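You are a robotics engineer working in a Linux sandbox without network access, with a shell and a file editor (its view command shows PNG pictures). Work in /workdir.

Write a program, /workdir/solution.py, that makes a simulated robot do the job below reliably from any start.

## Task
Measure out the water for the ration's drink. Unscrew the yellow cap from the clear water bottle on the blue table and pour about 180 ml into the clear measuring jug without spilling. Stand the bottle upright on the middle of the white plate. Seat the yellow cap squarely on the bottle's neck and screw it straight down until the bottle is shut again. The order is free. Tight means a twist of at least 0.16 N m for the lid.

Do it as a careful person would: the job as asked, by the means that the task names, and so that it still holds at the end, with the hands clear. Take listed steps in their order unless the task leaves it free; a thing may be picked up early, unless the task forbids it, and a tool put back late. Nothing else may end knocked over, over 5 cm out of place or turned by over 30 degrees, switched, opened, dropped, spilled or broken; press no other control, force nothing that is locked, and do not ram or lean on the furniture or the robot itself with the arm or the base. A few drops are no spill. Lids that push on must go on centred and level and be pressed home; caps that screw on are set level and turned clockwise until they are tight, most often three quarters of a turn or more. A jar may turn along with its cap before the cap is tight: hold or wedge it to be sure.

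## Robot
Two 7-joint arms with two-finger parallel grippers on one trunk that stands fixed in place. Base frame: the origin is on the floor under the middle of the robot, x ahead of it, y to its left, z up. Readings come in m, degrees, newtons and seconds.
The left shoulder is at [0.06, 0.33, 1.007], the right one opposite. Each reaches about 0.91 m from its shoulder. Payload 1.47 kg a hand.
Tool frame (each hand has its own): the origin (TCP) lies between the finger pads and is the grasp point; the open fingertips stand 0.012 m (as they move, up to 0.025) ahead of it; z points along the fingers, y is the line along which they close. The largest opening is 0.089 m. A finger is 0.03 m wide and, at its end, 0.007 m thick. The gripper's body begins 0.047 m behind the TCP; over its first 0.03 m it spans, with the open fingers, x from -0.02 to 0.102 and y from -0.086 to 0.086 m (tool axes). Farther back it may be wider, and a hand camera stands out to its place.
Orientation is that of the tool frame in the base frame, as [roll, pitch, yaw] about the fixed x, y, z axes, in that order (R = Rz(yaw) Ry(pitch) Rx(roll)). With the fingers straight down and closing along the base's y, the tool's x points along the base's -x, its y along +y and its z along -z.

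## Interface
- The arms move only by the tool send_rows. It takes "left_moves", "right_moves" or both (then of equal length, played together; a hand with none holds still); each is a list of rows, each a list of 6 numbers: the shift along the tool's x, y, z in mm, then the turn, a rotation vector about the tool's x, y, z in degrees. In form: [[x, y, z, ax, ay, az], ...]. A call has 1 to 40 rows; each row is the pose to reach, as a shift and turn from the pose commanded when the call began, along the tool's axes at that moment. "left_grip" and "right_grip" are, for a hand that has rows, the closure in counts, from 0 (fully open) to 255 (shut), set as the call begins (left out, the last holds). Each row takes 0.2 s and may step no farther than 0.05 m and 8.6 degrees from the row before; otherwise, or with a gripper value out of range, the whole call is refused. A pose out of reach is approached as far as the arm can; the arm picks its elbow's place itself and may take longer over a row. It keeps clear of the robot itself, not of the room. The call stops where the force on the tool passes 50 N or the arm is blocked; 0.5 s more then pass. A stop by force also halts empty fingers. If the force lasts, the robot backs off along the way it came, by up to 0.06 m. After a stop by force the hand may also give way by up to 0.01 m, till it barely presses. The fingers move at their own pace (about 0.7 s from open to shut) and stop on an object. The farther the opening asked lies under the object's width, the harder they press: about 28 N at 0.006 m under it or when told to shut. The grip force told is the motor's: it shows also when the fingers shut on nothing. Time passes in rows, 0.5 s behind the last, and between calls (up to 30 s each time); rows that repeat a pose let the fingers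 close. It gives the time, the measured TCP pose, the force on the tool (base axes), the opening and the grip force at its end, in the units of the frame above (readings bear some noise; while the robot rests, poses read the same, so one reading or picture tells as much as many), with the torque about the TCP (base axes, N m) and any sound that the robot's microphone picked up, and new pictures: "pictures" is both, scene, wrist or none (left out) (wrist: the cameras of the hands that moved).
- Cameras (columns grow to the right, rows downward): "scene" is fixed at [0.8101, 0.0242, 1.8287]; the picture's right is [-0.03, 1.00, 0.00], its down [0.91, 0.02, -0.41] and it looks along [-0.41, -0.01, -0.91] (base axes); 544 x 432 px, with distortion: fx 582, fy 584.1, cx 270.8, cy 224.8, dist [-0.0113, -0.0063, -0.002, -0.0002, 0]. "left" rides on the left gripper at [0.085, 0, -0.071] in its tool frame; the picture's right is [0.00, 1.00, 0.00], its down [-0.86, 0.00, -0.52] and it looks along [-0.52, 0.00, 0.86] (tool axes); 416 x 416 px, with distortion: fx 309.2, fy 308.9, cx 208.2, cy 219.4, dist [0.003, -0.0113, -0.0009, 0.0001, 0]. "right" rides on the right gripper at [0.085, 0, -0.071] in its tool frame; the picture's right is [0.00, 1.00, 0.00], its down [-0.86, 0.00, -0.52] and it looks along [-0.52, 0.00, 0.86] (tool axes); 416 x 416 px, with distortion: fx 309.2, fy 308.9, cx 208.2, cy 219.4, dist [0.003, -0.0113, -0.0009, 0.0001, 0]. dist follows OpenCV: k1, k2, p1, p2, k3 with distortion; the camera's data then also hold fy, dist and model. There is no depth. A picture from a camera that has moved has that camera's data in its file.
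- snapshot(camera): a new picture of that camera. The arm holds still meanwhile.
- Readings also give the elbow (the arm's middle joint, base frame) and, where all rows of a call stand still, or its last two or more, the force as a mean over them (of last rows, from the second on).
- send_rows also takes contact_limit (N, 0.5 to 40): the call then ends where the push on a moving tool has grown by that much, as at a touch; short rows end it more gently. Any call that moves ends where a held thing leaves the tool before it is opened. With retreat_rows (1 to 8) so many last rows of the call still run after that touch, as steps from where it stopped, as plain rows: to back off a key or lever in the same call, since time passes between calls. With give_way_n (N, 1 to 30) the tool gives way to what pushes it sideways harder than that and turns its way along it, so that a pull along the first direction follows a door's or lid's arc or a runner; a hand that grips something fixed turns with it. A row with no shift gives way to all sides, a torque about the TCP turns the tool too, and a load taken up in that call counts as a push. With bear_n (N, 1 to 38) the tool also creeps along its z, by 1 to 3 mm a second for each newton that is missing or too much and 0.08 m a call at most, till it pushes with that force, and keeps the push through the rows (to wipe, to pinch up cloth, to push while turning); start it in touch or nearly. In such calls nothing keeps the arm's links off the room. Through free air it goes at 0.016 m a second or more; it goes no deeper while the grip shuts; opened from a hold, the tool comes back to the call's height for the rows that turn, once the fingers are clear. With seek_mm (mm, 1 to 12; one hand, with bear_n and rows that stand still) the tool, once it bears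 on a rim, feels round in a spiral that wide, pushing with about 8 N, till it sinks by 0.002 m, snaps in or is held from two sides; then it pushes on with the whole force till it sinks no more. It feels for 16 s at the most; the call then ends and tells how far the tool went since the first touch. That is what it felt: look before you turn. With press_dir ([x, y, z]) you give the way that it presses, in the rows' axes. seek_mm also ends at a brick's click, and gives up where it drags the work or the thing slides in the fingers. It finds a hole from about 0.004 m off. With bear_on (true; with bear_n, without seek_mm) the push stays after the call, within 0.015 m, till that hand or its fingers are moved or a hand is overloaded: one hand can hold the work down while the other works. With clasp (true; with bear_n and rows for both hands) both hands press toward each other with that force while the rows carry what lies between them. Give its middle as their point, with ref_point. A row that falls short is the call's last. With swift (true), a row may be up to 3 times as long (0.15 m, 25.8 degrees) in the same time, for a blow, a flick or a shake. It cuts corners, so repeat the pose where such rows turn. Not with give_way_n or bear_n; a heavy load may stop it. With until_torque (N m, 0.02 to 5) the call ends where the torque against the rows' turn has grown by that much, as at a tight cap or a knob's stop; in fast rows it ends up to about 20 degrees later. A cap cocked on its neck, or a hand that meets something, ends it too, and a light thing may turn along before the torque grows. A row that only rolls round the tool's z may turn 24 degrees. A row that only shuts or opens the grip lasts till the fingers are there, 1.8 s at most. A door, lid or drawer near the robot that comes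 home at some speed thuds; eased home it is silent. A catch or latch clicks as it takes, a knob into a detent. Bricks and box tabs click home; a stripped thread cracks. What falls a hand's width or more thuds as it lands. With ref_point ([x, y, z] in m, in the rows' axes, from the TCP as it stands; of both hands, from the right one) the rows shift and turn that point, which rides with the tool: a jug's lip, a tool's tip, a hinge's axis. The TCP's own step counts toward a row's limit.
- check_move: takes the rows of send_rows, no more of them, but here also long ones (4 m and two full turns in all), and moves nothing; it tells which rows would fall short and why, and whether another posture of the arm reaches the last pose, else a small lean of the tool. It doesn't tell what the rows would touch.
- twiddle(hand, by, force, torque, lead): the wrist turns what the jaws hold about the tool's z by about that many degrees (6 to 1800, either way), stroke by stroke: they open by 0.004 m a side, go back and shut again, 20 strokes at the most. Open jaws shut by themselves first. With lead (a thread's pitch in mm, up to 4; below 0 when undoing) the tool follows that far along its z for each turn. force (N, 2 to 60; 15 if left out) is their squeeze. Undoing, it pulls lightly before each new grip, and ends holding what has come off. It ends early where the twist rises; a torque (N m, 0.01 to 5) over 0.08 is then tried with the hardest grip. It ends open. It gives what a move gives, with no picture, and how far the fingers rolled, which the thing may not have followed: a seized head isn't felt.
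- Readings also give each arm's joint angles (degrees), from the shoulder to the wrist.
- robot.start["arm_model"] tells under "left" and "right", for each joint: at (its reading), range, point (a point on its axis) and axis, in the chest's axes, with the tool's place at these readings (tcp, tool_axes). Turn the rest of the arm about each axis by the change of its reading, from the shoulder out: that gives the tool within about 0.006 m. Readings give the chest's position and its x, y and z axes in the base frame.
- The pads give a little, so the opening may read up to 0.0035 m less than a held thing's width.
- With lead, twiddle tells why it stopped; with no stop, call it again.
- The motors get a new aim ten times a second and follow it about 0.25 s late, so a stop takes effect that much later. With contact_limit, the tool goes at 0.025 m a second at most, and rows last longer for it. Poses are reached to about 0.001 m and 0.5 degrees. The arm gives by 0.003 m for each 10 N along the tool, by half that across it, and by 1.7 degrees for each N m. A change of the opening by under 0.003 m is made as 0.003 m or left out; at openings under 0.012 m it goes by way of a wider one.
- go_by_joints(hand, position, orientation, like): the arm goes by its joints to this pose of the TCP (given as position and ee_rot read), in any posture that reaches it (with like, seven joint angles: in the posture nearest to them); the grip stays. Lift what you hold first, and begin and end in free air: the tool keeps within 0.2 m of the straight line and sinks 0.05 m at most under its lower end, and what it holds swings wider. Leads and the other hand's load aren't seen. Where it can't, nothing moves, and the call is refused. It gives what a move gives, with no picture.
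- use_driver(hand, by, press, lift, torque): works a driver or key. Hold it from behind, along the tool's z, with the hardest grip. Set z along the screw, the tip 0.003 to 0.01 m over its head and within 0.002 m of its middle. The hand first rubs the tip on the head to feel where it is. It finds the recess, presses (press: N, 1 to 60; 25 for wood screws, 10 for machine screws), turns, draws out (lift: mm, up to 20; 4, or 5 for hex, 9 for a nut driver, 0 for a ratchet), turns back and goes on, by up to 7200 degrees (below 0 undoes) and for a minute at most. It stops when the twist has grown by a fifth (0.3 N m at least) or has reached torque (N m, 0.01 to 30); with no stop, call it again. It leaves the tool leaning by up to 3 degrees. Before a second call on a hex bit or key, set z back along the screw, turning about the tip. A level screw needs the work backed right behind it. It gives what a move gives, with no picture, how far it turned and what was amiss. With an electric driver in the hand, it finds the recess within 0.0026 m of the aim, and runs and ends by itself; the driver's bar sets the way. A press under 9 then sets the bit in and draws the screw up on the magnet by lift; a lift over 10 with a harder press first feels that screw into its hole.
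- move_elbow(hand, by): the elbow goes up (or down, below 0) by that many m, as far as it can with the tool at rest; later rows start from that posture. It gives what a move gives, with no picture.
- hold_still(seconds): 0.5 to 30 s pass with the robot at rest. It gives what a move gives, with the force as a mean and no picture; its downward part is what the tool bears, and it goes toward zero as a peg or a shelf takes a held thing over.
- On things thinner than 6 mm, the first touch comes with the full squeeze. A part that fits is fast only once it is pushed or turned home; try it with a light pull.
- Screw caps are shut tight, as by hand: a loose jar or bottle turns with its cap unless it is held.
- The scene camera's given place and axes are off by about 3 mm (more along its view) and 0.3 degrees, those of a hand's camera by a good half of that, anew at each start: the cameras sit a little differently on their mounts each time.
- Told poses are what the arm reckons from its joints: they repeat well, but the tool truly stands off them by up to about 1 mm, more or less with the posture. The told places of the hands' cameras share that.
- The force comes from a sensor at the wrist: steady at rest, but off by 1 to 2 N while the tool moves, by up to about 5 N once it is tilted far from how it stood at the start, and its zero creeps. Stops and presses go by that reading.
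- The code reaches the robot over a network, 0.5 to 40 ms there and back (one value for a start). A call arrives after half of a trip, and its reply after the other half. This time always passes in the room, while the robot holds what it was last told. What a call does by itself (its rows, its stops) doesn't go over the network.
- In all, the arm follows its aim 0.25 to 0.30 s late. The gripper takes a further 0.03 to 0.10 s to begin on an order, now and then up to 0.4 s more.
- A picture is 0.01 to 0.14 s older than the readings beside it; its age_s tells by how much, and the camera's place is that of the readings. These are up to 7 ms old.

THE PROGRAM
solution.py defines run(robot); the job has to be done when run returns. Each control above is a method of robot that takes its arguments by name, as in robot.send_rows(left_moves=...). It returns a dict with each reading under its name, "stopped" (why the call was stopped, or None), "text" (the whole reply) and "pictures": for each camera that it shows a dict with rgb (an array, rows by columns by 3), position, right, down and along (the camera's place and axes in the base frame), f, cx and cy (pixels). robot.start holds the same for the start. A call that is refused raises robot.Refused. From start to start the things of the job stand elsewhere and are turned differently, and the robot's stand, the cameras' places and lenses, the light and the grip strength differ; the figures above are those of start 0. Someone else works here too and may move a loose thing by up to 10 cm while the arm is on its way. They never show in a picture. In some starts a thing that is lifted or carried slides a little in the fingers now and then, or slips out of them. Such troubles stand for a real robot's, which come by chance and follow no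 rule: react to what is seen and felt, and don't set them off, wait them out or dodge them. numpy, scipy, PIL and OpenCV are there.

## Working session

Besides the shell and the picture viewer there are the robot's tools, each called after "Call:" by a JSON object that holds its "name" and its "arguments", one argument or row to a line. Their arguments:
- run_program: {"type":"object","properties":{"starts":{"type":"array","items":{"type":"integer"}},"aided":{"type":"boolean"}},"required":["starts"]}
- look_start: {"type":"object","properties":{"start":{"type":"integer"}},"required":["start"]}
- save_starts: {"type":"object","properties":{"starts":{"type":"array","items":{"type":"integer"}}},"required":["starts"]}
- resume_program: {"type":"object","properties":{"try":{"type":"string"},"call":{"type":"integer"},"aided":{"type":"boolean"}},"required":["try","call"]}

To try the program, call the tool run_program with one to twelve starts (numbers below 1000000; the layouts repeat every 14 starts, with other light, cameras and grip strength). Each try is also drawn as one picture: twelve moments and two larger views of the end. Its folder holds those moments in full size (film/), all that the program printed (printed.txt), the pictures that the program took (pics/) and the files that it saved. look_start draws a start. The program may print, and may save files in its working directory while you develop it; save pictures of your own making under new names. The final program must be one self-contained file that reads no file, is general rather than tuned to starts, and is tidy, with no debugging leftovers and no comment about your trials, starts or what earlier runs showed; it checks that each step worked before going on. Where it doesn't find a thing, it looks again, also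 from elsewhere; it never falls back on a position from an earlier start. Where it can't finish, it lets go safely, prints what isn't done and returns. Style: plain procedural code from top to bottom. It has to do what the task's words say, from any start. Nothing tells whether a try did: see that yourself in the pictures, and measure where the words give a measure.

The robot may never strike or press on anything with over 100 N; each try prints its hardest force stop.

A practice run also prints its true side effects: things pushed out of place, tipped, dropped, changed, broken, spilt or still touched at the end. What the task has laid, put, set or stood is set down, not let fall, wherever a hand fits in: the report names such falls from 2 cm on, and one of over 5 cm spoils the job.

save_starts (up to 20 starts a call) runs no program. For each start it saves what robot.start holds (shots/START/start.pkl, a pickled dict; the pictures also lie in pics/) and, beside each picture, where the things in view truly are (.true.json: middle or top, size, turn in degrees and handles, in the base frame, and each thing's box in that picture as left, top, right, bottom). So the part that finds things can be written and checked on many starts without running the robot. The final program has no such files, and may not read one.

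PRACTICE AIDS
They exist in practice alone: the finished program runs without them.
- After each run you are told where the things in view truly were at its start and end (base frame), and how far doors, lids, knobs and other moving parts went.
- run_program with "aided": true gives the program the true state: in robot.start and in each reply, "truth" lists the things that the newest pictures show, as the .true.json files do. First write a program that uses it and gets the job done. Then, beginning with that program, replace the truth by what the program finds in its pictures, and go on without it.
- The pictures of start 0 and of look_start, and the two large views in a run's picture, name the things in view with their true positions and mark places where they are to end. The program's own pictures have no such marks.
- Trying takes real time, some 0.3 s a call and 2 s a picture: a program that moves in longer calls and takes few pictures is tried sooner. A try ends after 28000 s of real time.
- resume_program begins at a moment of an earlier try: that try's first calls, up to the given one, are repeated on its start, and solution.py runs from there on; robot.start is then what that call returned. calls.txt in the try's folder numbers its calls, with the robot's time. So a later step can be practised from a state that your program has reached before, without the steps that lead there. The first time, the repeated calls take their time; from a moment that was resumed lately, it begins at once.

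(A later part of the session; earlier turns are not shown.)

```bash
cd /workdir; cat src/a_head.py src/b_arm.py
```

```text
"""Measure 180 ml of water from a capped bottle into a jug, cap the bottle and stand it on the plate.

One hand holds the bottle from the side; the other works the cap from above and lends its camera.
Lengths are in m, angles in degrees, forces in N and volumes in ml.
"""
import itertools
import warnings

import cv2
import numpy as np
from scipy.optimize import least_squares
from scipy.spatial.transform import Rotation

# The job
WANTED_ML = 180.0
TIGHT_TORQUE = 0.16

# The things; heights count from each thing's foot
BOTTLE_RADIUS, MOUTH_HEIGHT, GRASP_HEIGHT, CARRY_HEIGHT = 0.032, 0.213, 0.088, 0.062
CAP_RADIUS, CAP_TOP, THREAD_PITCH_MM = 0.0157, 0.2165, 3.0
CAP_LENGTH, YELLOW_LENGTH, YELLOW_MIDDLE, RING_LENGTH, RING_MIDDLE = 0.0133, 0.0202, 0.2064, 0.0045, 0.1985
JUG_RADIUS, JUG_FOOT_RADIUS, JUG_HEIGHT, JUG_SPOUT = 0.0585, 0.049, 0.144, 0.0135
PLATE_RADIUS, PLATE_HEIGHT, PLATE_FLOOR = 0.099, 0.019, 0.0065
CLUTTER_HEIGHT, MAP_CELL = 0.11, 0.01

# The weight (as water, its own included) that the bottle keeps at each tilt, and how fast the rest runs out
KEEPING_TILTS = (45, 60, 70, 75, 80, 83, 86, 89, 92, 95, 98, 102, 110)
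KEPT_WEIGHTS = (530, 522, 493, 458, 395, 325, 252, 186, 130, 79, 49, 31, 21)
OUTFLOW = 0.032

# The robot
HOLDER, CAPPER = "right", "left"
CAMERA_PLACE, CAMERA_AXIS = np.array([0.085, 0.0, -0.071]), np.array([-0.52, 0.0, 0.86])
FULL_OPENING, SHUT_TIPS_AHEAD, CAP_AHEAD = 0.089, 0.025, 0.0172
POLE = (-0.1, 0.0, 0.04, 1.65)
HAND_BALLS = np.array([[0, 0, -0.247, 0.05], [0, 0, -0.19, 0.048], [0, 0, -0.13, 0.048], [0, 0, -0.085, 0.042],
                       [0, 0.058, -0.055, 0.03], [0, -0.058, -0.055, 0.03], [0.08, 0, -0.072, 0.028],
                       [0, 0.045, -0.005, 0.02], [0, -0.045, -0.005, 0.02]])
BOTTLE_BALLS = np.array([[-0.06, 0, 0, 0.036], [-0.02, 0, 0, 0.033], [0.025, 0, 0, 0.033], [0.07, 0, 0, 0.026],
                         [0.112, 0, 0, 0.017]])
SIDE_POSTURES = [[turn, 50, swivel, 135, 120, 55, -150] for turn, swivel in
                 ((-110, 70), (-60, 50), (-30, 20), (0, 10), (20, -20), (50, -30), (80, -50))]
TOP_POSTURES = [[turn, 10, 0, 85, 0, 85, roll] for turn in (-30, 30) for roll in (-110, 0, 110)]

# The holder's way to a standing bottle, in at its slim shoulder and down round its body, and its way back:
# distances behind the bottle and heights
APPROACH = [(0.15, 0.3), (0.15, 0.16), (0.07, 0.15), (0, 0.145), (0, GRASP_HEIGHT)]
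RETREAT = [(0.035, GRASP_HEIGHT + 0.01), APPROACH[2], APPROACH[1]]

X, Y, Z = np.eye(3)
WAYS = np.array([[np.cos(angle), np.sin(angle)] for angle in np.radians(np.arange(0, 360, 7.5))]).T
STILL = [0.0] * 6
job = {}


class Unfinished(Exception):
    """A step of the job could not be done."""


# ---------------------------------------------------------------- geometry and the arms' model

def turned(axis, degrees):
    return Rotation.from_rotvec(np.radians(degrees) * np.asarray(axis, float)).as_matrix()


def heading(degrees):
    return np.array([np.cos(np.radians(degrees)), np.sin(np.radians(degrees)), 0.0])


def level_tool(yaw):
    """Tool axes with level fingers and the camera on top."""
    return np.column_stack([Z, np.cross(heading(yaw), Z), heading(yaw)])


def hanging_tool(yaw):
    """Tool axes with the fingers straight down."""
    return turned(Z, yaw) @ np.diag([-1.0, 1.0, -1.0])


def at_height(place, z):
    return np.array([place[0], place[1], z])


def apart(a, b):
    return float(np.hypot(a[0] - b[0], a[1] - b[1]))


def other_hand(hand):
    return CAPPER if hand == HOLDER else HOLDER


def read_arm(start, hand):
    """The arm's joint axes and tool in the base frame."""
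    model, chest, origin = start["arm_model"][hand], np.array(start["chest axes"]).T, start["chest position"]
    axes = np.array(model["axis"]) @ chest.T
    return {"at": np.array(model["at"]), "range": np.array(model["range"]),
            "axes": axes / np.linalg.norm(axes, axis=1, keepdims=True),
            "points": np.array(model["point"]) @ chest.T + origin, "tcp": chest @ model["tcp"] + origin,
            "tool": Rotation.from_matrix(chest @ np.array(model["tool_axes"]).T).as_matrix()}


def chain(hand, postures):
    """For each posture: the TCP, the tool's axes, and each joint's point and axis."""
    arm, postures = job["arms"][hand], np.atleast_2d(postures)
    rotation, shift = np.tile(np.eye(3), (len(postures), 1, 1)), np.zeros((len(postures), 3))
    points, axes = [], []
    for point, axis, angles in zip(arm["points"], arm["axes"], np.radians(postures - arm["at"]).T):
        points.append(rotation @ point + shift)
        axes.append(rotation @ axis)
        rotation = rotation @ Rotation.from_rotvec(angles[:, None] * axis).as_matrix()
        shift = points[-1] - rotation @ point
    return rotation @ arm["tcp"] + shift, rotation @ arm["tool"], np.stack(points, 1), np.stack(axes, 1)


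def solve(hand, places, tools, postures, rounds=8):
    """The postures nearest to the given ones that reach the poses, and which of them do."""
    low, high = job["arms"][hand]["range"].T
    for _ in range(rounds):
        tcp, tool, points, axes = chain(hand, postures)
        twist = Rotation.from_matrix(tools @ tool.transpose(0, 2, 1)).as_rotvec()
        error = np.hstack([places - tcp, 0.3 * twist])
        jacobian = np.concatenate([np.cross(axes, tcp[:, None] - points), 0.3 * axes], 2)
        normal = jacobian.transpose(0, 2, 1) @ jacobian + 1e-4 * np.eye(6)
        step = np.degrees(jacobian @ np.linalg.solve(normal, error[..., None]))[..., 0]
        step *= 20 / np.maximum(20, np.abs(step).max(1, keepdims=True))
        postures = np.clip(postures + step, low + 2, high - 2)
    return postures, np.linalg.norm(error, axis=1) < 0.001


def balls(hand, postures):
    """Centres and radii of balls that wrap the arm (9), the hand and the bottle that it may carry."""
    tcp, tool, points, _ = chain(hand, postures)
    riding = np.vstack([HAND_BALLS, BOTTLE_BALLS]) if hand == HOLDER and holds(hand) else HAND_BALLS
    upper = [points[:, 1] + share * (points[:, 3] - points[:, 1]) for share in (0.25, 0.5, 0.75, 1.0)]
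    fore = [points[:, 3] + share * (points[:, 5] - points[:, 3]) for share in (0.2, 0.4, 0.6, 0.8, 1.0)]
    centres = np.concatenate([np.stack(upper + fore, 1), tcp[:, None] + riding[:, :3] @ tool.transpose(0, 2, 1)], 1)
    return centres, np.concatenate([[0.075] * 4, [0.07, 0.07, 0.065, 0.065, 0.06], riding[:, 3]])


def post_gaps(centres, radii, posts):
    """How far each ball stays from the nearest of some upright cylinders (x, y, radius, top)."""
    posts = np.reshape(posts, (-1, 4))
    beside = np.linalg.norm(centres[..., None, :2] - posts[:, :2], axis=-1) - posts[:, 2]
    above = centres[..., None, 2] - posts[:, 3]
    gaps = np.hypot(np.maximum(beside, 0), np.maximum(above, 0)) + np.minimum(np.maximum(beside, above), 0)
    return gaps.min(-1, initial=1.0) - radii


def ball_gaps(centres, radii, other_centres, other_radii):
    return (np.linalg.norm(centres[:, :, None] - other_centres[:, None], axis=-1) - other_radii).min(-1) - radii


def gaps(hand, postures, ignore=()):
    """For each posture and ball, the distance to the robot itself, the table and the known things."""
    centres, radii = balls(hand, postures)
    other = other_hand(hand)
    own_column, other_column = ((*job["arms"][name]["points"][1][:2], 0.07, job["arms"][name]["points"][1][2] + 0.06)
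                                for name in (hand, other))
    things = [post for name, posts in job["posts"].items() if name not in ignore for post in posts]
    result = post_gaps(centres, radii, [POLE, other_column] + things)
    result[:, :18] = np.minimum(result[:, :18], centres[:, :18, 2] - radii[:18] - job["table"])
    result[:, 7:] = np.minimum(result[:, 7:], post_gaps(centres[:, 7:], radii[7:], own_column))
    result[:, 9:] = np.minimum(result[:, 9:], ball_gaps(centres[:, 9:], radii[9:], centres[:, :5], radii[:5]))
    if "other arm" not in ignore:
        other_centres, other_radii = balls(other, joints(other))
        other_radii[:9] += 0.025
        result = np.minimum(result, ball_gaps(centres, radii, other_centres, other_radii))
    return result


def read_map(name, places):
    cells = job["cells"]
    index = np.clip(np.round((places[..., :2] - cells[0, 0]) / MAP_CELL).astype(int), 0, len(cells) - 1)
    return job[name][index[..., 0], index[..., 1]]


def strain(hand, postures, ignore):
    """How awkward each posture is (near joint limits, stretched, close to things), and its least gap."""
    low, high = job["arms"][hand]["range"].T
    cost = (np.maximum(0, 22 - np.minimum(postures - low, high - postures)) ** 2).sum(1) / 100
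    cost += np.maximum(0, 60 - postures[:, 3]) ** 2 / 200
    if hand == HOLDER:  # with the upper arm upright, the elbow's path cannot be foreseen
        cost += np.maximum(0, 20 - postures[:, 1]).clip(max=25) ** 2 / 150
    room = gaps(hand, postures, ignore)
    cost += (np.maximum(0, 0.045 - room) ** 2).sum(1) / 0.015 ** 2
    centres, radii = balls(hand, postures)
    among_clutter = centres[..., 2] - radii < job["table"] + CLUTTER_HEIGHT
    cost += (among_clutter * np.clip(radii + 0.01 - read_map("clutter distance", centres), 0, 0.03)).sum(1) / 0.02
    return cost, room.min(1)


def ranked_routes(hand, routes, dislikes, seeds=None, ignore=()):
    """The routes (lists of poses) that the arm can follow, the easiest first: (cost, index, first posture).

    With seeds, a route starts in a posture of their kind; without, it starts from the arm's present posture.
    """
    least = 0.003 if seeds else min(0.003, gaps(hand, joints(hand)[None], ignore).min() - 0.004)
    routes = [route[:1] + between(route, 0.04, 10) if seeds else between([pose(hand)] + route, 0.04, 10)
              for route in routes]
    starts = np.array(seeds or [joints(hand)], float)
    index, postures = np.repeat(np.arange(len(routes)), len(starts)), np.tile(starts, (len(routes), 1))
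    first, worst, total = postures, np.zeros(len(index)), np.array(dislikes, float)[index]
    for stage in range(max(map(len, routes), default=0)):
        places, tools = (np.array([routes[k][min(stage, len(routes[k]) - 1)][part] for k in index]) for part in (0, 1))
        before, (postures, good) = postures, solve(hand, places, tools, postures, 30 if seeds and not stage else 5)
        if seeds and not stage:
            first = postures
            if seeds is SIDE_POSTURES:
                good &= (first[:, 1] > 12) & (first[:, 4] > 10) & (first[:, 5] > 5) & (first[:, 6] < -95)
            else:
                good &= (np.abs(first[:, 4]) < 75) & (first[:, 5] > 20) & (np.abs(first[:, 2]) < 75)
        else:
            good &= np.abs(postures - before).max(1) < 40
        cost, room = strain(hand, postures, ignore)
        worst, total = np.maximum(worst, cost), total + 0.05 * cost * [stage < len(routes[k]) for k in index]
        index, postures, first, worst, total = (part[good & (room > least)] for part in
                                                (index, postures, first, worst, total))
        if not len(index):
            break
    return [(worst[k] + total[k], index[k], first[k]) for k in np.argsort(worst + total)]


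def swing_path(hand, goal):
    """Postures that lead to the goal through free air, higher than anything on the table, or None."""
    start, random = joints(hand), np.random.default_rng(0)
    least = min(0.02, gaps(hand, np.array([start, goal])).min() - 0.001)
    low, high = job["arms"][hand]["range"].T
    for attempt in range(100):
        via = np.clip((start + goal) / 2 + min(attempt, 35) * random.normal(size=7), low + 10, high - 10)
        legs = [np.linspace(a, b, 3 * int(np.abs(b - a).max() // 24) + 4)[1:] for a, b in ((start, via), (via, goal))]
        path = np.vstack(legs)
        centres, radii = balls(hand, path)
        if gaps(hand, path).min() > least and (centres[:, 4:, 2] - radii[4:]).min() > job["table"] + CAP_TOP + 0.015:
            return path[2::3]
    return None


def between(poses, step, turn):
    """The poses after the first, filled in so that none is more than a step and a turn from the last."""
    result = []
    for (place, tool), (next_place, next_tool) in zip(poses, poses[1:]):
        twist = Rotation.from_matrix(tool.T @ next_tool).as_rotvec(degrees=True)
        count = int(np.ceil(max(np.linalg.norm(next_place - place) / step, np.linalg.norm(twist) / turn, 1)))
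        result += [(place + (next_place - place) * k / count, tool @ turned(twist, k / count))
                   for k in range(1, count + 1)]
    return result


# ---------------------------------------------------------------- moving

def call(control, **arguments):
    reply = getattr(job["robot"], control)(**arguments)
    job["reading"] = {**job["reading"], **reply}
    return reply


def joints(hand):
    return np.array(job["reading"][hand + "_joint angles"])


def pose(hand):
    reading = job["reading"]
    tool = Rotation.from_euler("xyz", reading[hand + "_ee_rot"], degrees=True).as_matrix()
    return np.array(reading[hand + "_position"]), tool


def holds(hand):
    return job["reading"][hand + "_finger_force"] > 8 and job["reading"][hand + "_opening"] > 0.02


def send(hand, poses, **options):
    """Send poses in the base frame as rows."""
    place, tool = pose(hand)
    rows = [[*(1000 * tool.T @ (p - place)), *Rotation.from_matrix(tool.T @ t).as_rotvec(degrees=True)]
            for p, t in poses]
    return call("send_rows", **{hand + "_moves": np.array(rows).tolist()}, **options)


def move(hand, route, step=0.02, turn=5):
    """Go along straight lines through some poses."""
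    poses = between([pose(hand)] + route, step, turn)
    for first in range(0, len(poses), 40):
        if send(hand, poses[first:first + 40])["stopped"]:
            raise Unfinished(f"the {hand} hand was stopped: {job['reading']['stopped']}")


def touches(hand, place, tool, force, step):
    """Go slowly toward a pose; true if the tool was stopped by a touch on the way."""
    poses = between([pose(hand), (place, tool)], step, 4)
    return any(send(hand, poses[first:first + 40], contact_limit=force)["stopped"]
               for first in range(0, len(poses), 40))


def lower(hand, z, force):
    place, tool = pose(hand)
    return touches(hand, at_height(place, z), tool, force, 0.0015)


def rise(hand):
    """Go straight up, gently at first, to well above everything on the table."""
    place, tool = pose(hand)
    if place[2] < job["table"] + CAP_TOP + 0.08:
        move(hand, [(place + 0.015 * Z, tool)], step=0.005)
        move(hand, [(at_height(place, job["table"] + CAP_TOP + 0.1), tool)])


def swing(hand, path):
    """Go through some postures; false where the robot knows no way to the next."""
    for posture, place, tool in zip(path, *chain(hand, path)[:2]):
        with warnings.catch_warnings():
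            warnings.simplefilter("ignore")
            angles = Rotation.from_matrix(tool).as_euler("xyz", degrees=True)
        try:
            reading = call("go_by_joints", hand=hand, position=place.tolist(), orientation=angles.tolist(),
                           like=posture.tolist())
        except job["robot"].Refused:
            return False
        if reading["stopped"]:
            raise Unfinished(f"the {hand} arm was stopped: {reading['stopped']}")
    return True


def swing_to_route(hand, routes, dislikes, seeds, ignore=()):
    """Go by the joints to the start of the best of some routes, and return that route."""
    ranked = ranked_routes(hand, routes, dislikes, seeds, ignore)
    ranked.sort(key=lambda entry: entry[0] + np.abs(entry[2] - joints(hand)).sum() / 1000)
    for _, index, goal in ranked[:40]:
        path = swing_path(hand, goal)
        if path is not None and swing(hand, path):
            return routes[index]
    raise Unfinished(f"the {hand} hand has no free way to its next place")


def stand_aside():
    """Take the capper out of the holder's way."""
    shoulder = at_height(job["arms"][CAPPER]["points"][1], job["table"] + 0.48)
    routes = [[(shoulder + 0.35 * heading(bearing), hanging_tool(yaw))]
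              for bearing in (0, 30) for yaw in (-60, 60, 120)]
    swing_to_route(CAPPER, routes, np.zeros(len(routes)), TOP_POSTURES)


def set_opening(hand, width):
    """Drive the fingers to a width (0 grips) and return the opening reached."""
    counts = int(np.clip(255 * (1 - width / FULL_OPENING), 0, 255))
    return call("send_rows", **{hand + "_moves": [STILL] * 3, hand + "_grip": counts})[hand + "_opening"]


def borne_ml(hand, seconds=0.5):
    """The downward force on a resting hand, as a volume of water; only its changes during one rest mean much."""
    return -call("hold_still", seconds=seconds)[hand + "_mean force"][2] / 0.00981
```

```bash
cd /workdir; cat src/c_sight.py src/d_track.py
```

```text
# ---------------------------------------------------------------- seeing

def project(camera, points):
    """Pixels of points in the base frame; those behind the camera land outside the picture."""
    offset = np.asarray(points, float) - camera["position"]
    depth = np.maximum(offset @ camera["along"], 1e-6)
    x, y = (np.clip(offset @ camera[axis] / depth, -1.2, 1.2) for axis in ("right", "down"))
    (k1, k2, p1, p2, k3), r2 = camera["dist"], x * x + y * y
    gain = 1 + r2 * (k1 + r2 * (k2 + r2 * k3))
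    return np.stack([camera["cx"] + camera["f"] * (x * gain + 2 * p1 * x * y + p2 * (r2 + 2 * x * x)),
                     camera["cy"] + camera["fy"] * (y * gain + 2 * p2 * x * y + p1 * (r2 + 2 * y * y))], -1)


def ray(camera, pixel):
    lens = np.array([[camera["f"], 0, camera["cx"]], [0, camera["fy"], camera["cy"]], [0, 0, 1]])
    x, y = cv2.undistortPoints(np.reshape(pixel, (1, 1, 2)).astype(float), lens, np.array(camera["dist"]))[0, 0]
    way = x * camera["right"] + y * camera["down"] + camera["along"]
    return way / np.linalg.norm(way)


def grid(middle, reach, cell):
    steps = cell * np.arange(-round(reach / cell), round(reach / cell) + 1)
    return np.stack(np.meshgrid(middle[0] + steps, middle[1] + steps, indexing="ij"), -1)


def level_view(camera, cells, z):
    """The logarithm of the colours that the camera sees at cells of a level plane, and which cells it sees."""
    pixels = project(camera, np.dstack([cells, np.full(cells.shape[:2], z)])).astype(np.float32)
    seen = ((pixels > 1) & (pixels < np.array(camera["rgb"].shape[1::-1]) - 2)).all(-1)
    smooth = cv2.GaussianBlur(camera["rgb"].astype(np.float32), (0, 0), 0.7)
    return np.log(cv2.remap(smooth, pixels, None, cv2.INTER_LINEAR, borderMode=cv2.BORDER_REPLICATE) + 20), seen


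def slopes(values):
    return cv2.Sobel(values, -1, 0, 1) + 1j * cv2.Sobel(values, -1, 1, 0)


def edge_field(camera, cells, z):
    """Edges of either sign on a level plane, as complex numbers: twice their direction, and a strength up to 1."""
    colours, seen = level_view(camera, cells, z)
    squares = slopes(colours) ** 2
    real, imaginary, energy = (cv2.GaussianBlur(part(squares).sum(-1), (0, 0), 1.2)
                               for part in (np.real, np.imag, np.abs))
    noise = np.percentile(energy[seen], 30) if seen.any() else 1.0
    return seen * (real + 1j * imaginary) / (energy + 2 * noise + 1e-9)


def outline_fit(field, outline, cell, power):
    """For each cell, how well a field follows a power of the inward normals of an outline round it: 1 at best."""
    half = int(np.abs(outline).max() / cell) + 2
    inward = 1j * (np.roll(outline, -1) - np.roll(outline, 1))
    kernel = np.zeros((2 * half + 1, 2 * half + 1), complex)
    spots = np.round([outline.real / cell, outline.imag / cell]).astype(int) + half
    np.add.at(kernel, tuple(spots), (inward / np.abs(inward)) ** power / len(outline))
    return sum(cv2.filter2D(part(field).astype(np.float32), -1, part(kernel).astype(np.float32),
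                            borderType=cv2.BORDER_CONSTANT) for part in (np.real, np.imag))


def circle(radius, bulge=0.0):
    """A closed outline with a spout that points along -x."""
    angles = np.arange(0, 360, 2.0)
    return (radius + bulge * np.exp(-((angles - 180) / 19) ** 2)) * np.exp(1j * np.radians(angles))


def peak(scores, cells):
    best = np.unravel_index(scores.argmax(), scores.shape)
    return float(scores[best]), at_height(cells[best], job["table"])


def spot_jug(camera, middle, reach):
    """The best match for the jug round a place: its score, its foot and the direction of its handle."""
    for cell, turns in ((0.003, range(0, 360, 30)), (0.0015, range(0, 360, 10))):
        cells = grid(middle, reach + 0.08, cell)
        rim, foot = (edge_field(camera, cells, job["table"] + height) for height in (JUG_HEIGHT, 0.004))
        foot = outline_fit(foot, circle(JUG_FOOT_RADIUS), cell, 2)
        rims = ((turn, circle(JUG_RADIUS, JUG_SPOUT) * np.exp(1j * np.radians(turn))) for turn in turns)
        score, middle, handle = max(((*peak(0.75 * outline_fit(rim, outline, cell, 2) + 0.25 * foot, cells), turn)
                                     for turn, outline in rims), key=lambda match: match[0])
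        reach = 0.01
    return score, middle, handle


def spot_plate(camera, middle, reach):
    """The best match for the plate, a disc paler than the table: its score, its foot and the weight of this view."""
    cell = 0.002
    cells = grid(middle, reach + PLATE_RADIUS + 0.02, cell)
    colours, seen = level_view(camera, cells, job["table"] + PLATE_HEIGHT)
    paler = slopes(cv2.GaussianBlur(colours[..., 0], (0, 0), 1.0))
    score, foot = peak(outline_fit(seen * paler / (np.abs(paler) + 0.15), circle(PLATE_RADIUS), cell, 1), cells)
    sight = camera["position"] - foot
    return score, foot, (sight[2] / (sight @ sight)) ** 2


def without_specks(patch):
    """A patch with whatever clings to it by a much thinner part taken off."""
    depth = cv2.distanceTransform(cv2.morphologyEx(patch, cv2.MORPH_CLOSE, np.ones((7, 7))), cv2.DIST_L2, 5)
    least = min(0.3 * depth.max(), 9)
    return patch * (cv2.distanceTransform(np.uint8(depth < least), cv2.DIST_L2, 5) < 1.1 * least + 0.5)


def yellow_patches(camera, solid):
    """For each yellow patch of a picture, how far it extends in each of the picture directions WAYS."""
    fine = cv2.resize(cv2.GaussianBlur(camera["rgb"].astype(np.float32), (0, 0), 0.6), None, fx=2, fy=2)
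    red, green, blue = fine.transpose(2, 0, 1)
    yellowness = (red + green - 2 * blue) / (red + green + 60) * (green - blue > 0.6 * (red - blue))
    mask = cv2.morphologyEx(np.uint8(yellowness > 0.25), cv2.MORPH_OPEN, np.ones((3, 3)))
    count, labels = cv2.connectedComponents(cv2.dilate(mask, np.ones((7, 7))))
    patches = []
    for label in np.flatnonzero(np.bincount(labels[mask > 0], minlength=count) > 100):
        patch = mask * (labels == label)
        core = np.uint8(patch * yellowness > 0.62 * (patch * yellowness).max())
        patch *= cv2.dilate(core, np.ones((9, 9)))  # drops duller things that touch it, such as wood
        pixels = np.argwhere(without_specks(patch) if solid else patch)[:, ::-1] / 2 - 0.25
        patches.append((pixels @ WAYS).max(0) + 0.25)
    return patches


def silhouette(camera, middle, length, axes):
    """How far a yellow cylinder, along the last of the axes, would extend in each of the WAYS."""
    rims = np.vstack([np.column_stack([radius * WAYS.T, np.full(WAYS.shape[1], height)]) for radius, height in
                      ((CAP_RADIUS, -length / 2), (CAP_RADIUS, length / 2 - 0.002), (CAP_RADIUS - 0.002, length / 2))])
    return (project(camera, middle + rims @ axes.T) @ WAYS).max(0)


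def sightings(camera, length, z=None, axes=np.eye(3)):
    """Yellow cylinders in a picture, placed by their size or on a known level: (middle, share of outline that fits)."""
    found = []
    for extents in yellow_patches(camera, length != RING_LENGTH):
        way = ray(camera, 2 * WAYS @ extents / len(extents))
        width = (extents + np.roll(extents, len(extents) // 2)).max()
        distance = 2.2 * CAP_RADIUS * camera["f"] / width if z is None else (z - camera["position"][2]) / way[2]
        if not 0.05 < distance < 1.6:
            continue
        guess, free = camera["position"] + distance * way, np.eye(3)[:3 if z is None else 2]
        slack, clear = 0.6 + width / 100, np.ones(len(extents), bool)
        if length == RING_LENGTH:  # its far half shows only through the neck
            nearer = guess - 0.01 * (way - (way @ axes[:, 2]) * axes[:, 2])
            toward = project(camera, nearer) - project(camera, guess)
            slack, clear = 2 * slack, toward @ WAYS > -0.15 * np.linalg.norm(toward)

        def misfit(shift):
            missing = (silhouette(camera, guess + shift @ free, length, axes) - extents)[clear] / slack
            return np.where(missing > 0, np.arctan(2 * missing) / 2, missing)

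        fit = least_squares(misfit, np.zeros(len(free)), loss="soft_l1", x_scale=0.001, max_nfev=40)
        found.append((guess + fit.x @ free, np.mean(np.abs(fit.fun) < 0.6)))
    return found


def yellow_part():
    """Length and middle height of what is yellow on the bottle: the cap with the ring under it, or the ring alone."""
    return (RING_LENGTH, RING_MIDDLE) if job["open"] else (YELLOW_LENGTH, YELLOW_MIDDLE)


def neck_estimates(camera):
    """Clear sightings of that part, each as its middle and the weight (inverse covariance) that it deserves."""
    (length, height), estimates = yellow_part(), []
    ring_from_above = job["open"] and camera["position"][2] > job["bottle"][2] + height + 0.12
    for middle, share in sightings(camera, length, job["bottle"][2] + height if ring_from_above else None):
        distance = np.linalg.norm(middle - camera["position"])
        along = np.outer(middle - camera["position"], middle - camera["position"]) / distance ** 2
        is_held_cap = job["open"] and np.linalg.norm((np.eye(3) - along) @ (pose(CAPPER)[0] - middle)) < 0.03
        if share > 0.75 and not is_held_cap:
            estimates.append((middle, (np.eye(3) - along) / (0.002 + 0.005 * distance) ** 2
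                              + along / (distance * (0.025 + 0.06 * distance)) ** 2))
    return estimates


def fuse(estimates):
    """The place that fits several estimates best, its doubt along each axis, and how much they disagree."""
    spread = np.linalg.inv(sum(weight for _, weight in estimates))
    middle = spread @ sum(weight @ place for place, weight in estimates)
    return middle, np.sqrt(np.diag(spread)), sum((p - middle) @ weight @ (p - middle) for p, weight in estimates)


def agreeing_groups(estimates):
    return [[other for other in estimates if fuse([estimate, other])[2] < 12] for estimate in estimates]


# ---------------------------------------------------------------- keeping track of the things

def picture(camera):
    return call("snapshot", camera=camera)["pictures"][camera]


def note_bottle(foot):
    job["bottle"] = foot
    job["posts"]["bottle"] = [(*foot[:2], BOTTLE_RADIUS, foot[2] + 0.14), (*foot[:2], 0.018, foot[2] + CAP_TOP)]


def note_jug(foot, handle):
    job["jug"] = foot
    job["posts"]["jug"] = [(*(foot + reach * heading(handle))[:2], radius, foot[2] + JUG_HEIGHT)
                           for reach, radius in ((0, JUG_RADIUS + 0.003), (0.085, 0.018), (-0.055, 0.018))]


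def map_table(cameras):
    """Find where the table is bare (a camera sees its blue there) and where other things lie on it."""
    cells = grid(job["bottle"], 0.7, MAP_CELL)
    distance = {name: np.linalg.norm(cells - job[name][:2], axis=-1) for name in ("bottle", "jug", "plate")}
    bare = distance["bottle"] < 0.05
    for camera in cameras:
        colours, seen = level_view(camera, cells, job["table"])
        tint = colours - colours.mean(-1, keepdims=True)
        sample = seen & (np.minimum.reduce(list(distance.values())) < 0.25) & (colours.mean(-1) > np.log(80))
        if sample.sum() > 500:
            blueness = tint[..., 2] - tint[..., 0]
            sample &= blueness > np.median(blueness[sample])
            bare |= (seen & (np.linalg.norm(tint - np.median(tint[sample], 0), axis=-1) < 0.07)
                     & (np.abs(colours.mean(-1) - np.median(colours[sample].mean(-1))) < 0.35))
    regions = cv2.connectedComponents(cv2.medianBlur(np.uint8(bare), 3), connectivity=4)[1]
    bare = np.uint8(regions == regions[len(cells) // 2, len(cells) // 2])
    top = cv2.fillConvexPoly(np.zeros_like(bare), cv2.convexHull(cv2.findNonZero(bare)), 1)
    clutter = (cv2.erode(top, np.ones((5, 5))) > bare) & (distance["jug"] > 0.12) & (distance["plate"] > 0.12)
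    clutter = cv2.morphologyEx(np.uint8(clutter), cv2.MORPH_OPEN, np.ones((3, 3)))
    job["cells"] = cells
    job["bare distance"], job["clutter distance"] = (MAP_CELL * cv2.distanceTransform(mask, cv2.DIST_L2, 5)
                                                     for mask in (bare, 1 - clutter))


def within_reach(place):
    return np.linalg.norm(place - job["reading"]["chest position"] - 0.55 * X) < 0.75


def spot_everything(cameras):
    """Place the bottle, and by it the table's height, then the plate and the jug. False if one is missing."""
    estimates = [estimate for camera in cameras for estimate in neck_estimates(camera)]
    caps = [fuse(group) for group in agreeing_groups(estimates) if len(group) > 1]
    caps = [cap for cap in caps if cap[1][2] < 0.009 and within_reach(cap[0])]
    if not caps:
        return False
    middle, doubt, _ = min(caps, key=lambda cap: cap[1][2] + 0.001 * cap[2])
    job["table"], job["table doubt"] = middle[2] - YELLOW_MIDDLE, doubt[2]
    note_bottle(middle - YELLOW_MIDDLE * Z)

    plates = sorted((spot_plate(camera, middle, 0.55) for camera in cameras), key=lambda match: -match[0])
    plates = [match for match in plates if match[0] > 0.6 and apart(match[1], plates[0][1]) < 0.04]
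    if not plates:
        return False
    _, job["plate"], job["plate weight"] = max(plates, key=lambda match: match[2])

    jugs = [(*spot_jug(camera, middle, 0.55), camera["position"]) for camera in cameras]
    jugs = [(score + 0.3 * max((other[0] for other in jugs if apart(other[1], foot) < 0.015
                                and apart(other[3], eye) > 0.15), default=0), foot, handle)
            for score, foot, handle, eye in jugs if apart(foot, job["plate"]) > PLATE_RADIUS + 0.03]
    if not any(match[0] > 0.65 for match in jugs):  # a faint match needs a second one, seen from elsewhere
        return False
    note_jug(*max(jugs, key=lambda match: match[0])[1:])
    map_table(cameras)
    return True


def survey():
    """Find the things; as long as one is missing, turn the hands' cameras to more places and add their pictures."""
    cameras = [picture(name) for name in ("scene", HOLDER, CAPPER)]
    places = {hand: pose(hand)[0] + 0.04 * Z for hand in (HOLDER, CAPPER)}
    targets = [middle for camera in cameras for middle, _ in neck_estimates(camera) if within_reach(middle)][:2]
    targets += [job["reading"]["chest position"] + ahead * X + left * Y - 0.2 * Z
                for left in (0.1, -0.45, 0.45) for ahead in (0.8, 0.4)]
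    while not spot_everything(cameras):
        if not targets:
            raise Unfinished("the bottle, the jug and the plate were not all found")
        target, tool = targets.pop(0), hanging_tool(0)
        for hand, place in places.items():
            place = place + 0.4 * ((target - place)[0] - 0.15) * X
            sight = target - place - tool @ CAMERA_PLACE
            move(hand, [(place, turned(np.cross(tool @ CAMERA_AXIS, sight / np.linalg.norm(sight)), 45) @ tool)])
            cameras.append(picture(hand))
    watch(job["jug"] + JUG_HEIGHT * Z, JUG_RADIUS)
    find_jug()


def hidden_share(eye, points, hand):
    """The share of some points that an arm hides from an eye."""
    (centres,), radii = balls(hand, joints(hand))
    lines = points - eye
    share = np.clip((centres - eye) @ lines.T / (lines ** 2).sum(1), 0, 1)
    return (np.linalg.norm(eye + share[..., None] * lines - centres[:, None], axis=-1) < radii[:, None]).any(0).mean()


def watch(target, radius, elsewhere=False):
    """Bring the capper's camera to a clear view of a round thing, high up and on its own side.

    A cap that it holds is kept over bare table where that can be done.
    """
    job["poor views"] += [pose(CAPPER)[0]] * elsewhere
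    outline = target + radius * np.array([heading(angle) for angle in range(0, 360, 20)])
    routes, dislikes = [], []
    for yaw, slant, distance in itertools.product(range(-135, 46, 30), (15, 30, 45, 60), (0.38, 0.5, 0.62, 0.78, 1)):
        eye = target + distance * (np.cos(np.radians(slant)) * Z - np.sin(np.radians(slant)) * heading(yaw))
        tool = hanging_tool(yaw) @ turned(Y, 17 - slant)
        place = eye - tool @ CAMERA_PLACE
        if place[2] > job["table"] + 0.42:
            poor = sum(np.exp(-(np.linalg.norm(place - view) / 0.15) ** 2) for view in job["poor views"])
            bad_drop = 1.5 * (apart(place, job["jug"]) < 0.12) + 0.8 * (read_map("bare distance", place) < 0.03)
            routes.append([(place, tool)])
            dislikes.append(6 * hidden_share(eye, outline, HOLDER) + 4 * distance + (slant / 50) ** 2
                            + 2 * (target - place)[1] + 4 * poor + holds(CAPPER) * bad_drop)
    swing_to_route(CAPPER, routes, dislikes, TOP_POSTURES)


def looks(cameras, target, radius):
    """Pictures of a round thing, as long as more are asked for: by these cameras, the others, then from elsewhere."""
    for camera in dict.fromkeys(cameras + [CAPPER, "scene"]):
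        yield picture(camera)
    for _ in range(3):
        watch(target, radius, elsewhere=True)
        yield picture(CAPPER)


def find_jug():
    """Bring the jug's place up to date, and return how far it has moved."""
    for camera in looks([CAPPER], job["jug"] + JUG_HEIGHT * Z, JUG_RADIUS):
        score, foot, handle = spot_jug(camera, job["jug"], 0.1)
        moved = apart(foot, job["jug"])
        if score > (0.55 if moved < 0.015 else 0.66):
            note_jug(foot, handle)
            return moved
    raise Unfinished("the jug is no longer seen")


def find_plate(cameras):
    """Bring the plate's place up to date, and return how far it has moved."""
    for camera in looks(cameras, job["plate"] + PLATE_HEIGHT * Z, PLATE_RADIUS):
        score, foot, weight = spot_plate(camera, job["plate"], 0.12)
        moved = apart(foot, job["plate"])
        if score > (0.5 if moved < 0.02 else 0.6):
            job["plate weight"] = weight + job["plate weight"] * (moved < 0.02)
            job["plate"] = at_height(job["plate"] + (foot - job["plate"]) * weight / job["plate weight"], job["table"])
            return moved
    raise Unfinished("the plate is no longer seen")


def find_bottle(cameras):
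    """Bring the place of the standing bottle up to date, and return how far it has moved."""
    height, estimates = yellow_part()[1], []
    expected = job["bottle"] + height * Z, np.diag(np.array([0.04, 0.04, job["table doubt"]]) ** -2)
    for attempt, camera in enumerate(looks(cameras, expected[0], 0.1)):
        estimates += [estimate for estimate in neck_estimates(camera) if fuse([expected, estimate])[2] < 16]
        places = [fuse([expected] + group) for group in agreeing_groups(estimates)]
        places = [place for place in places if place[1].max() < 0.008]
        if places and attempt >= len(cameras) - 1:
            middle = min(places, key=lambda place: place[1].max() + 0.0003 * place[2])[0]
            if "shut top" not in job:  # until the cap has been felt, the table's height is known only by sight
                job["table"] = job["bottle"][2] = middle[2] - height
            moved = apart(middle, job["bottle"])
            note_bottle(at_height(middle, job["bottle"][2]))
            return moved
    raise Unfinished("the bottle is no longer seen standing")


def find_mouth():
    """Where the mouth of the held, tilted bottle is."""
    place, tool = pose(HOLDER)
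    ring = place + (RING_MIDDLE - GRASP_HEIGHT) * tool[:, 0]
    for attempt in range(3):
        if attempt:
            watch(job["jug"] + JUG_HEIGHT * Z, JUG_RADIUS, elsewhere=True)
        found = sightings(picture(CAPPER), RING_LENGTH, ring[2], tool[:, [1, 2, 0]])
        found = [(share, middle) for middle, share in found if share > 0.4 and apart(middle, ring) < 0.08]
        if found:
            return max(found, key=lambda sighting: sighting[0])[1] + (MOUTH_HEIGHT - RING_MIDDLE) * tool[:, 0]
    raise Unfinished("the bottle's mouth is not seen")
```

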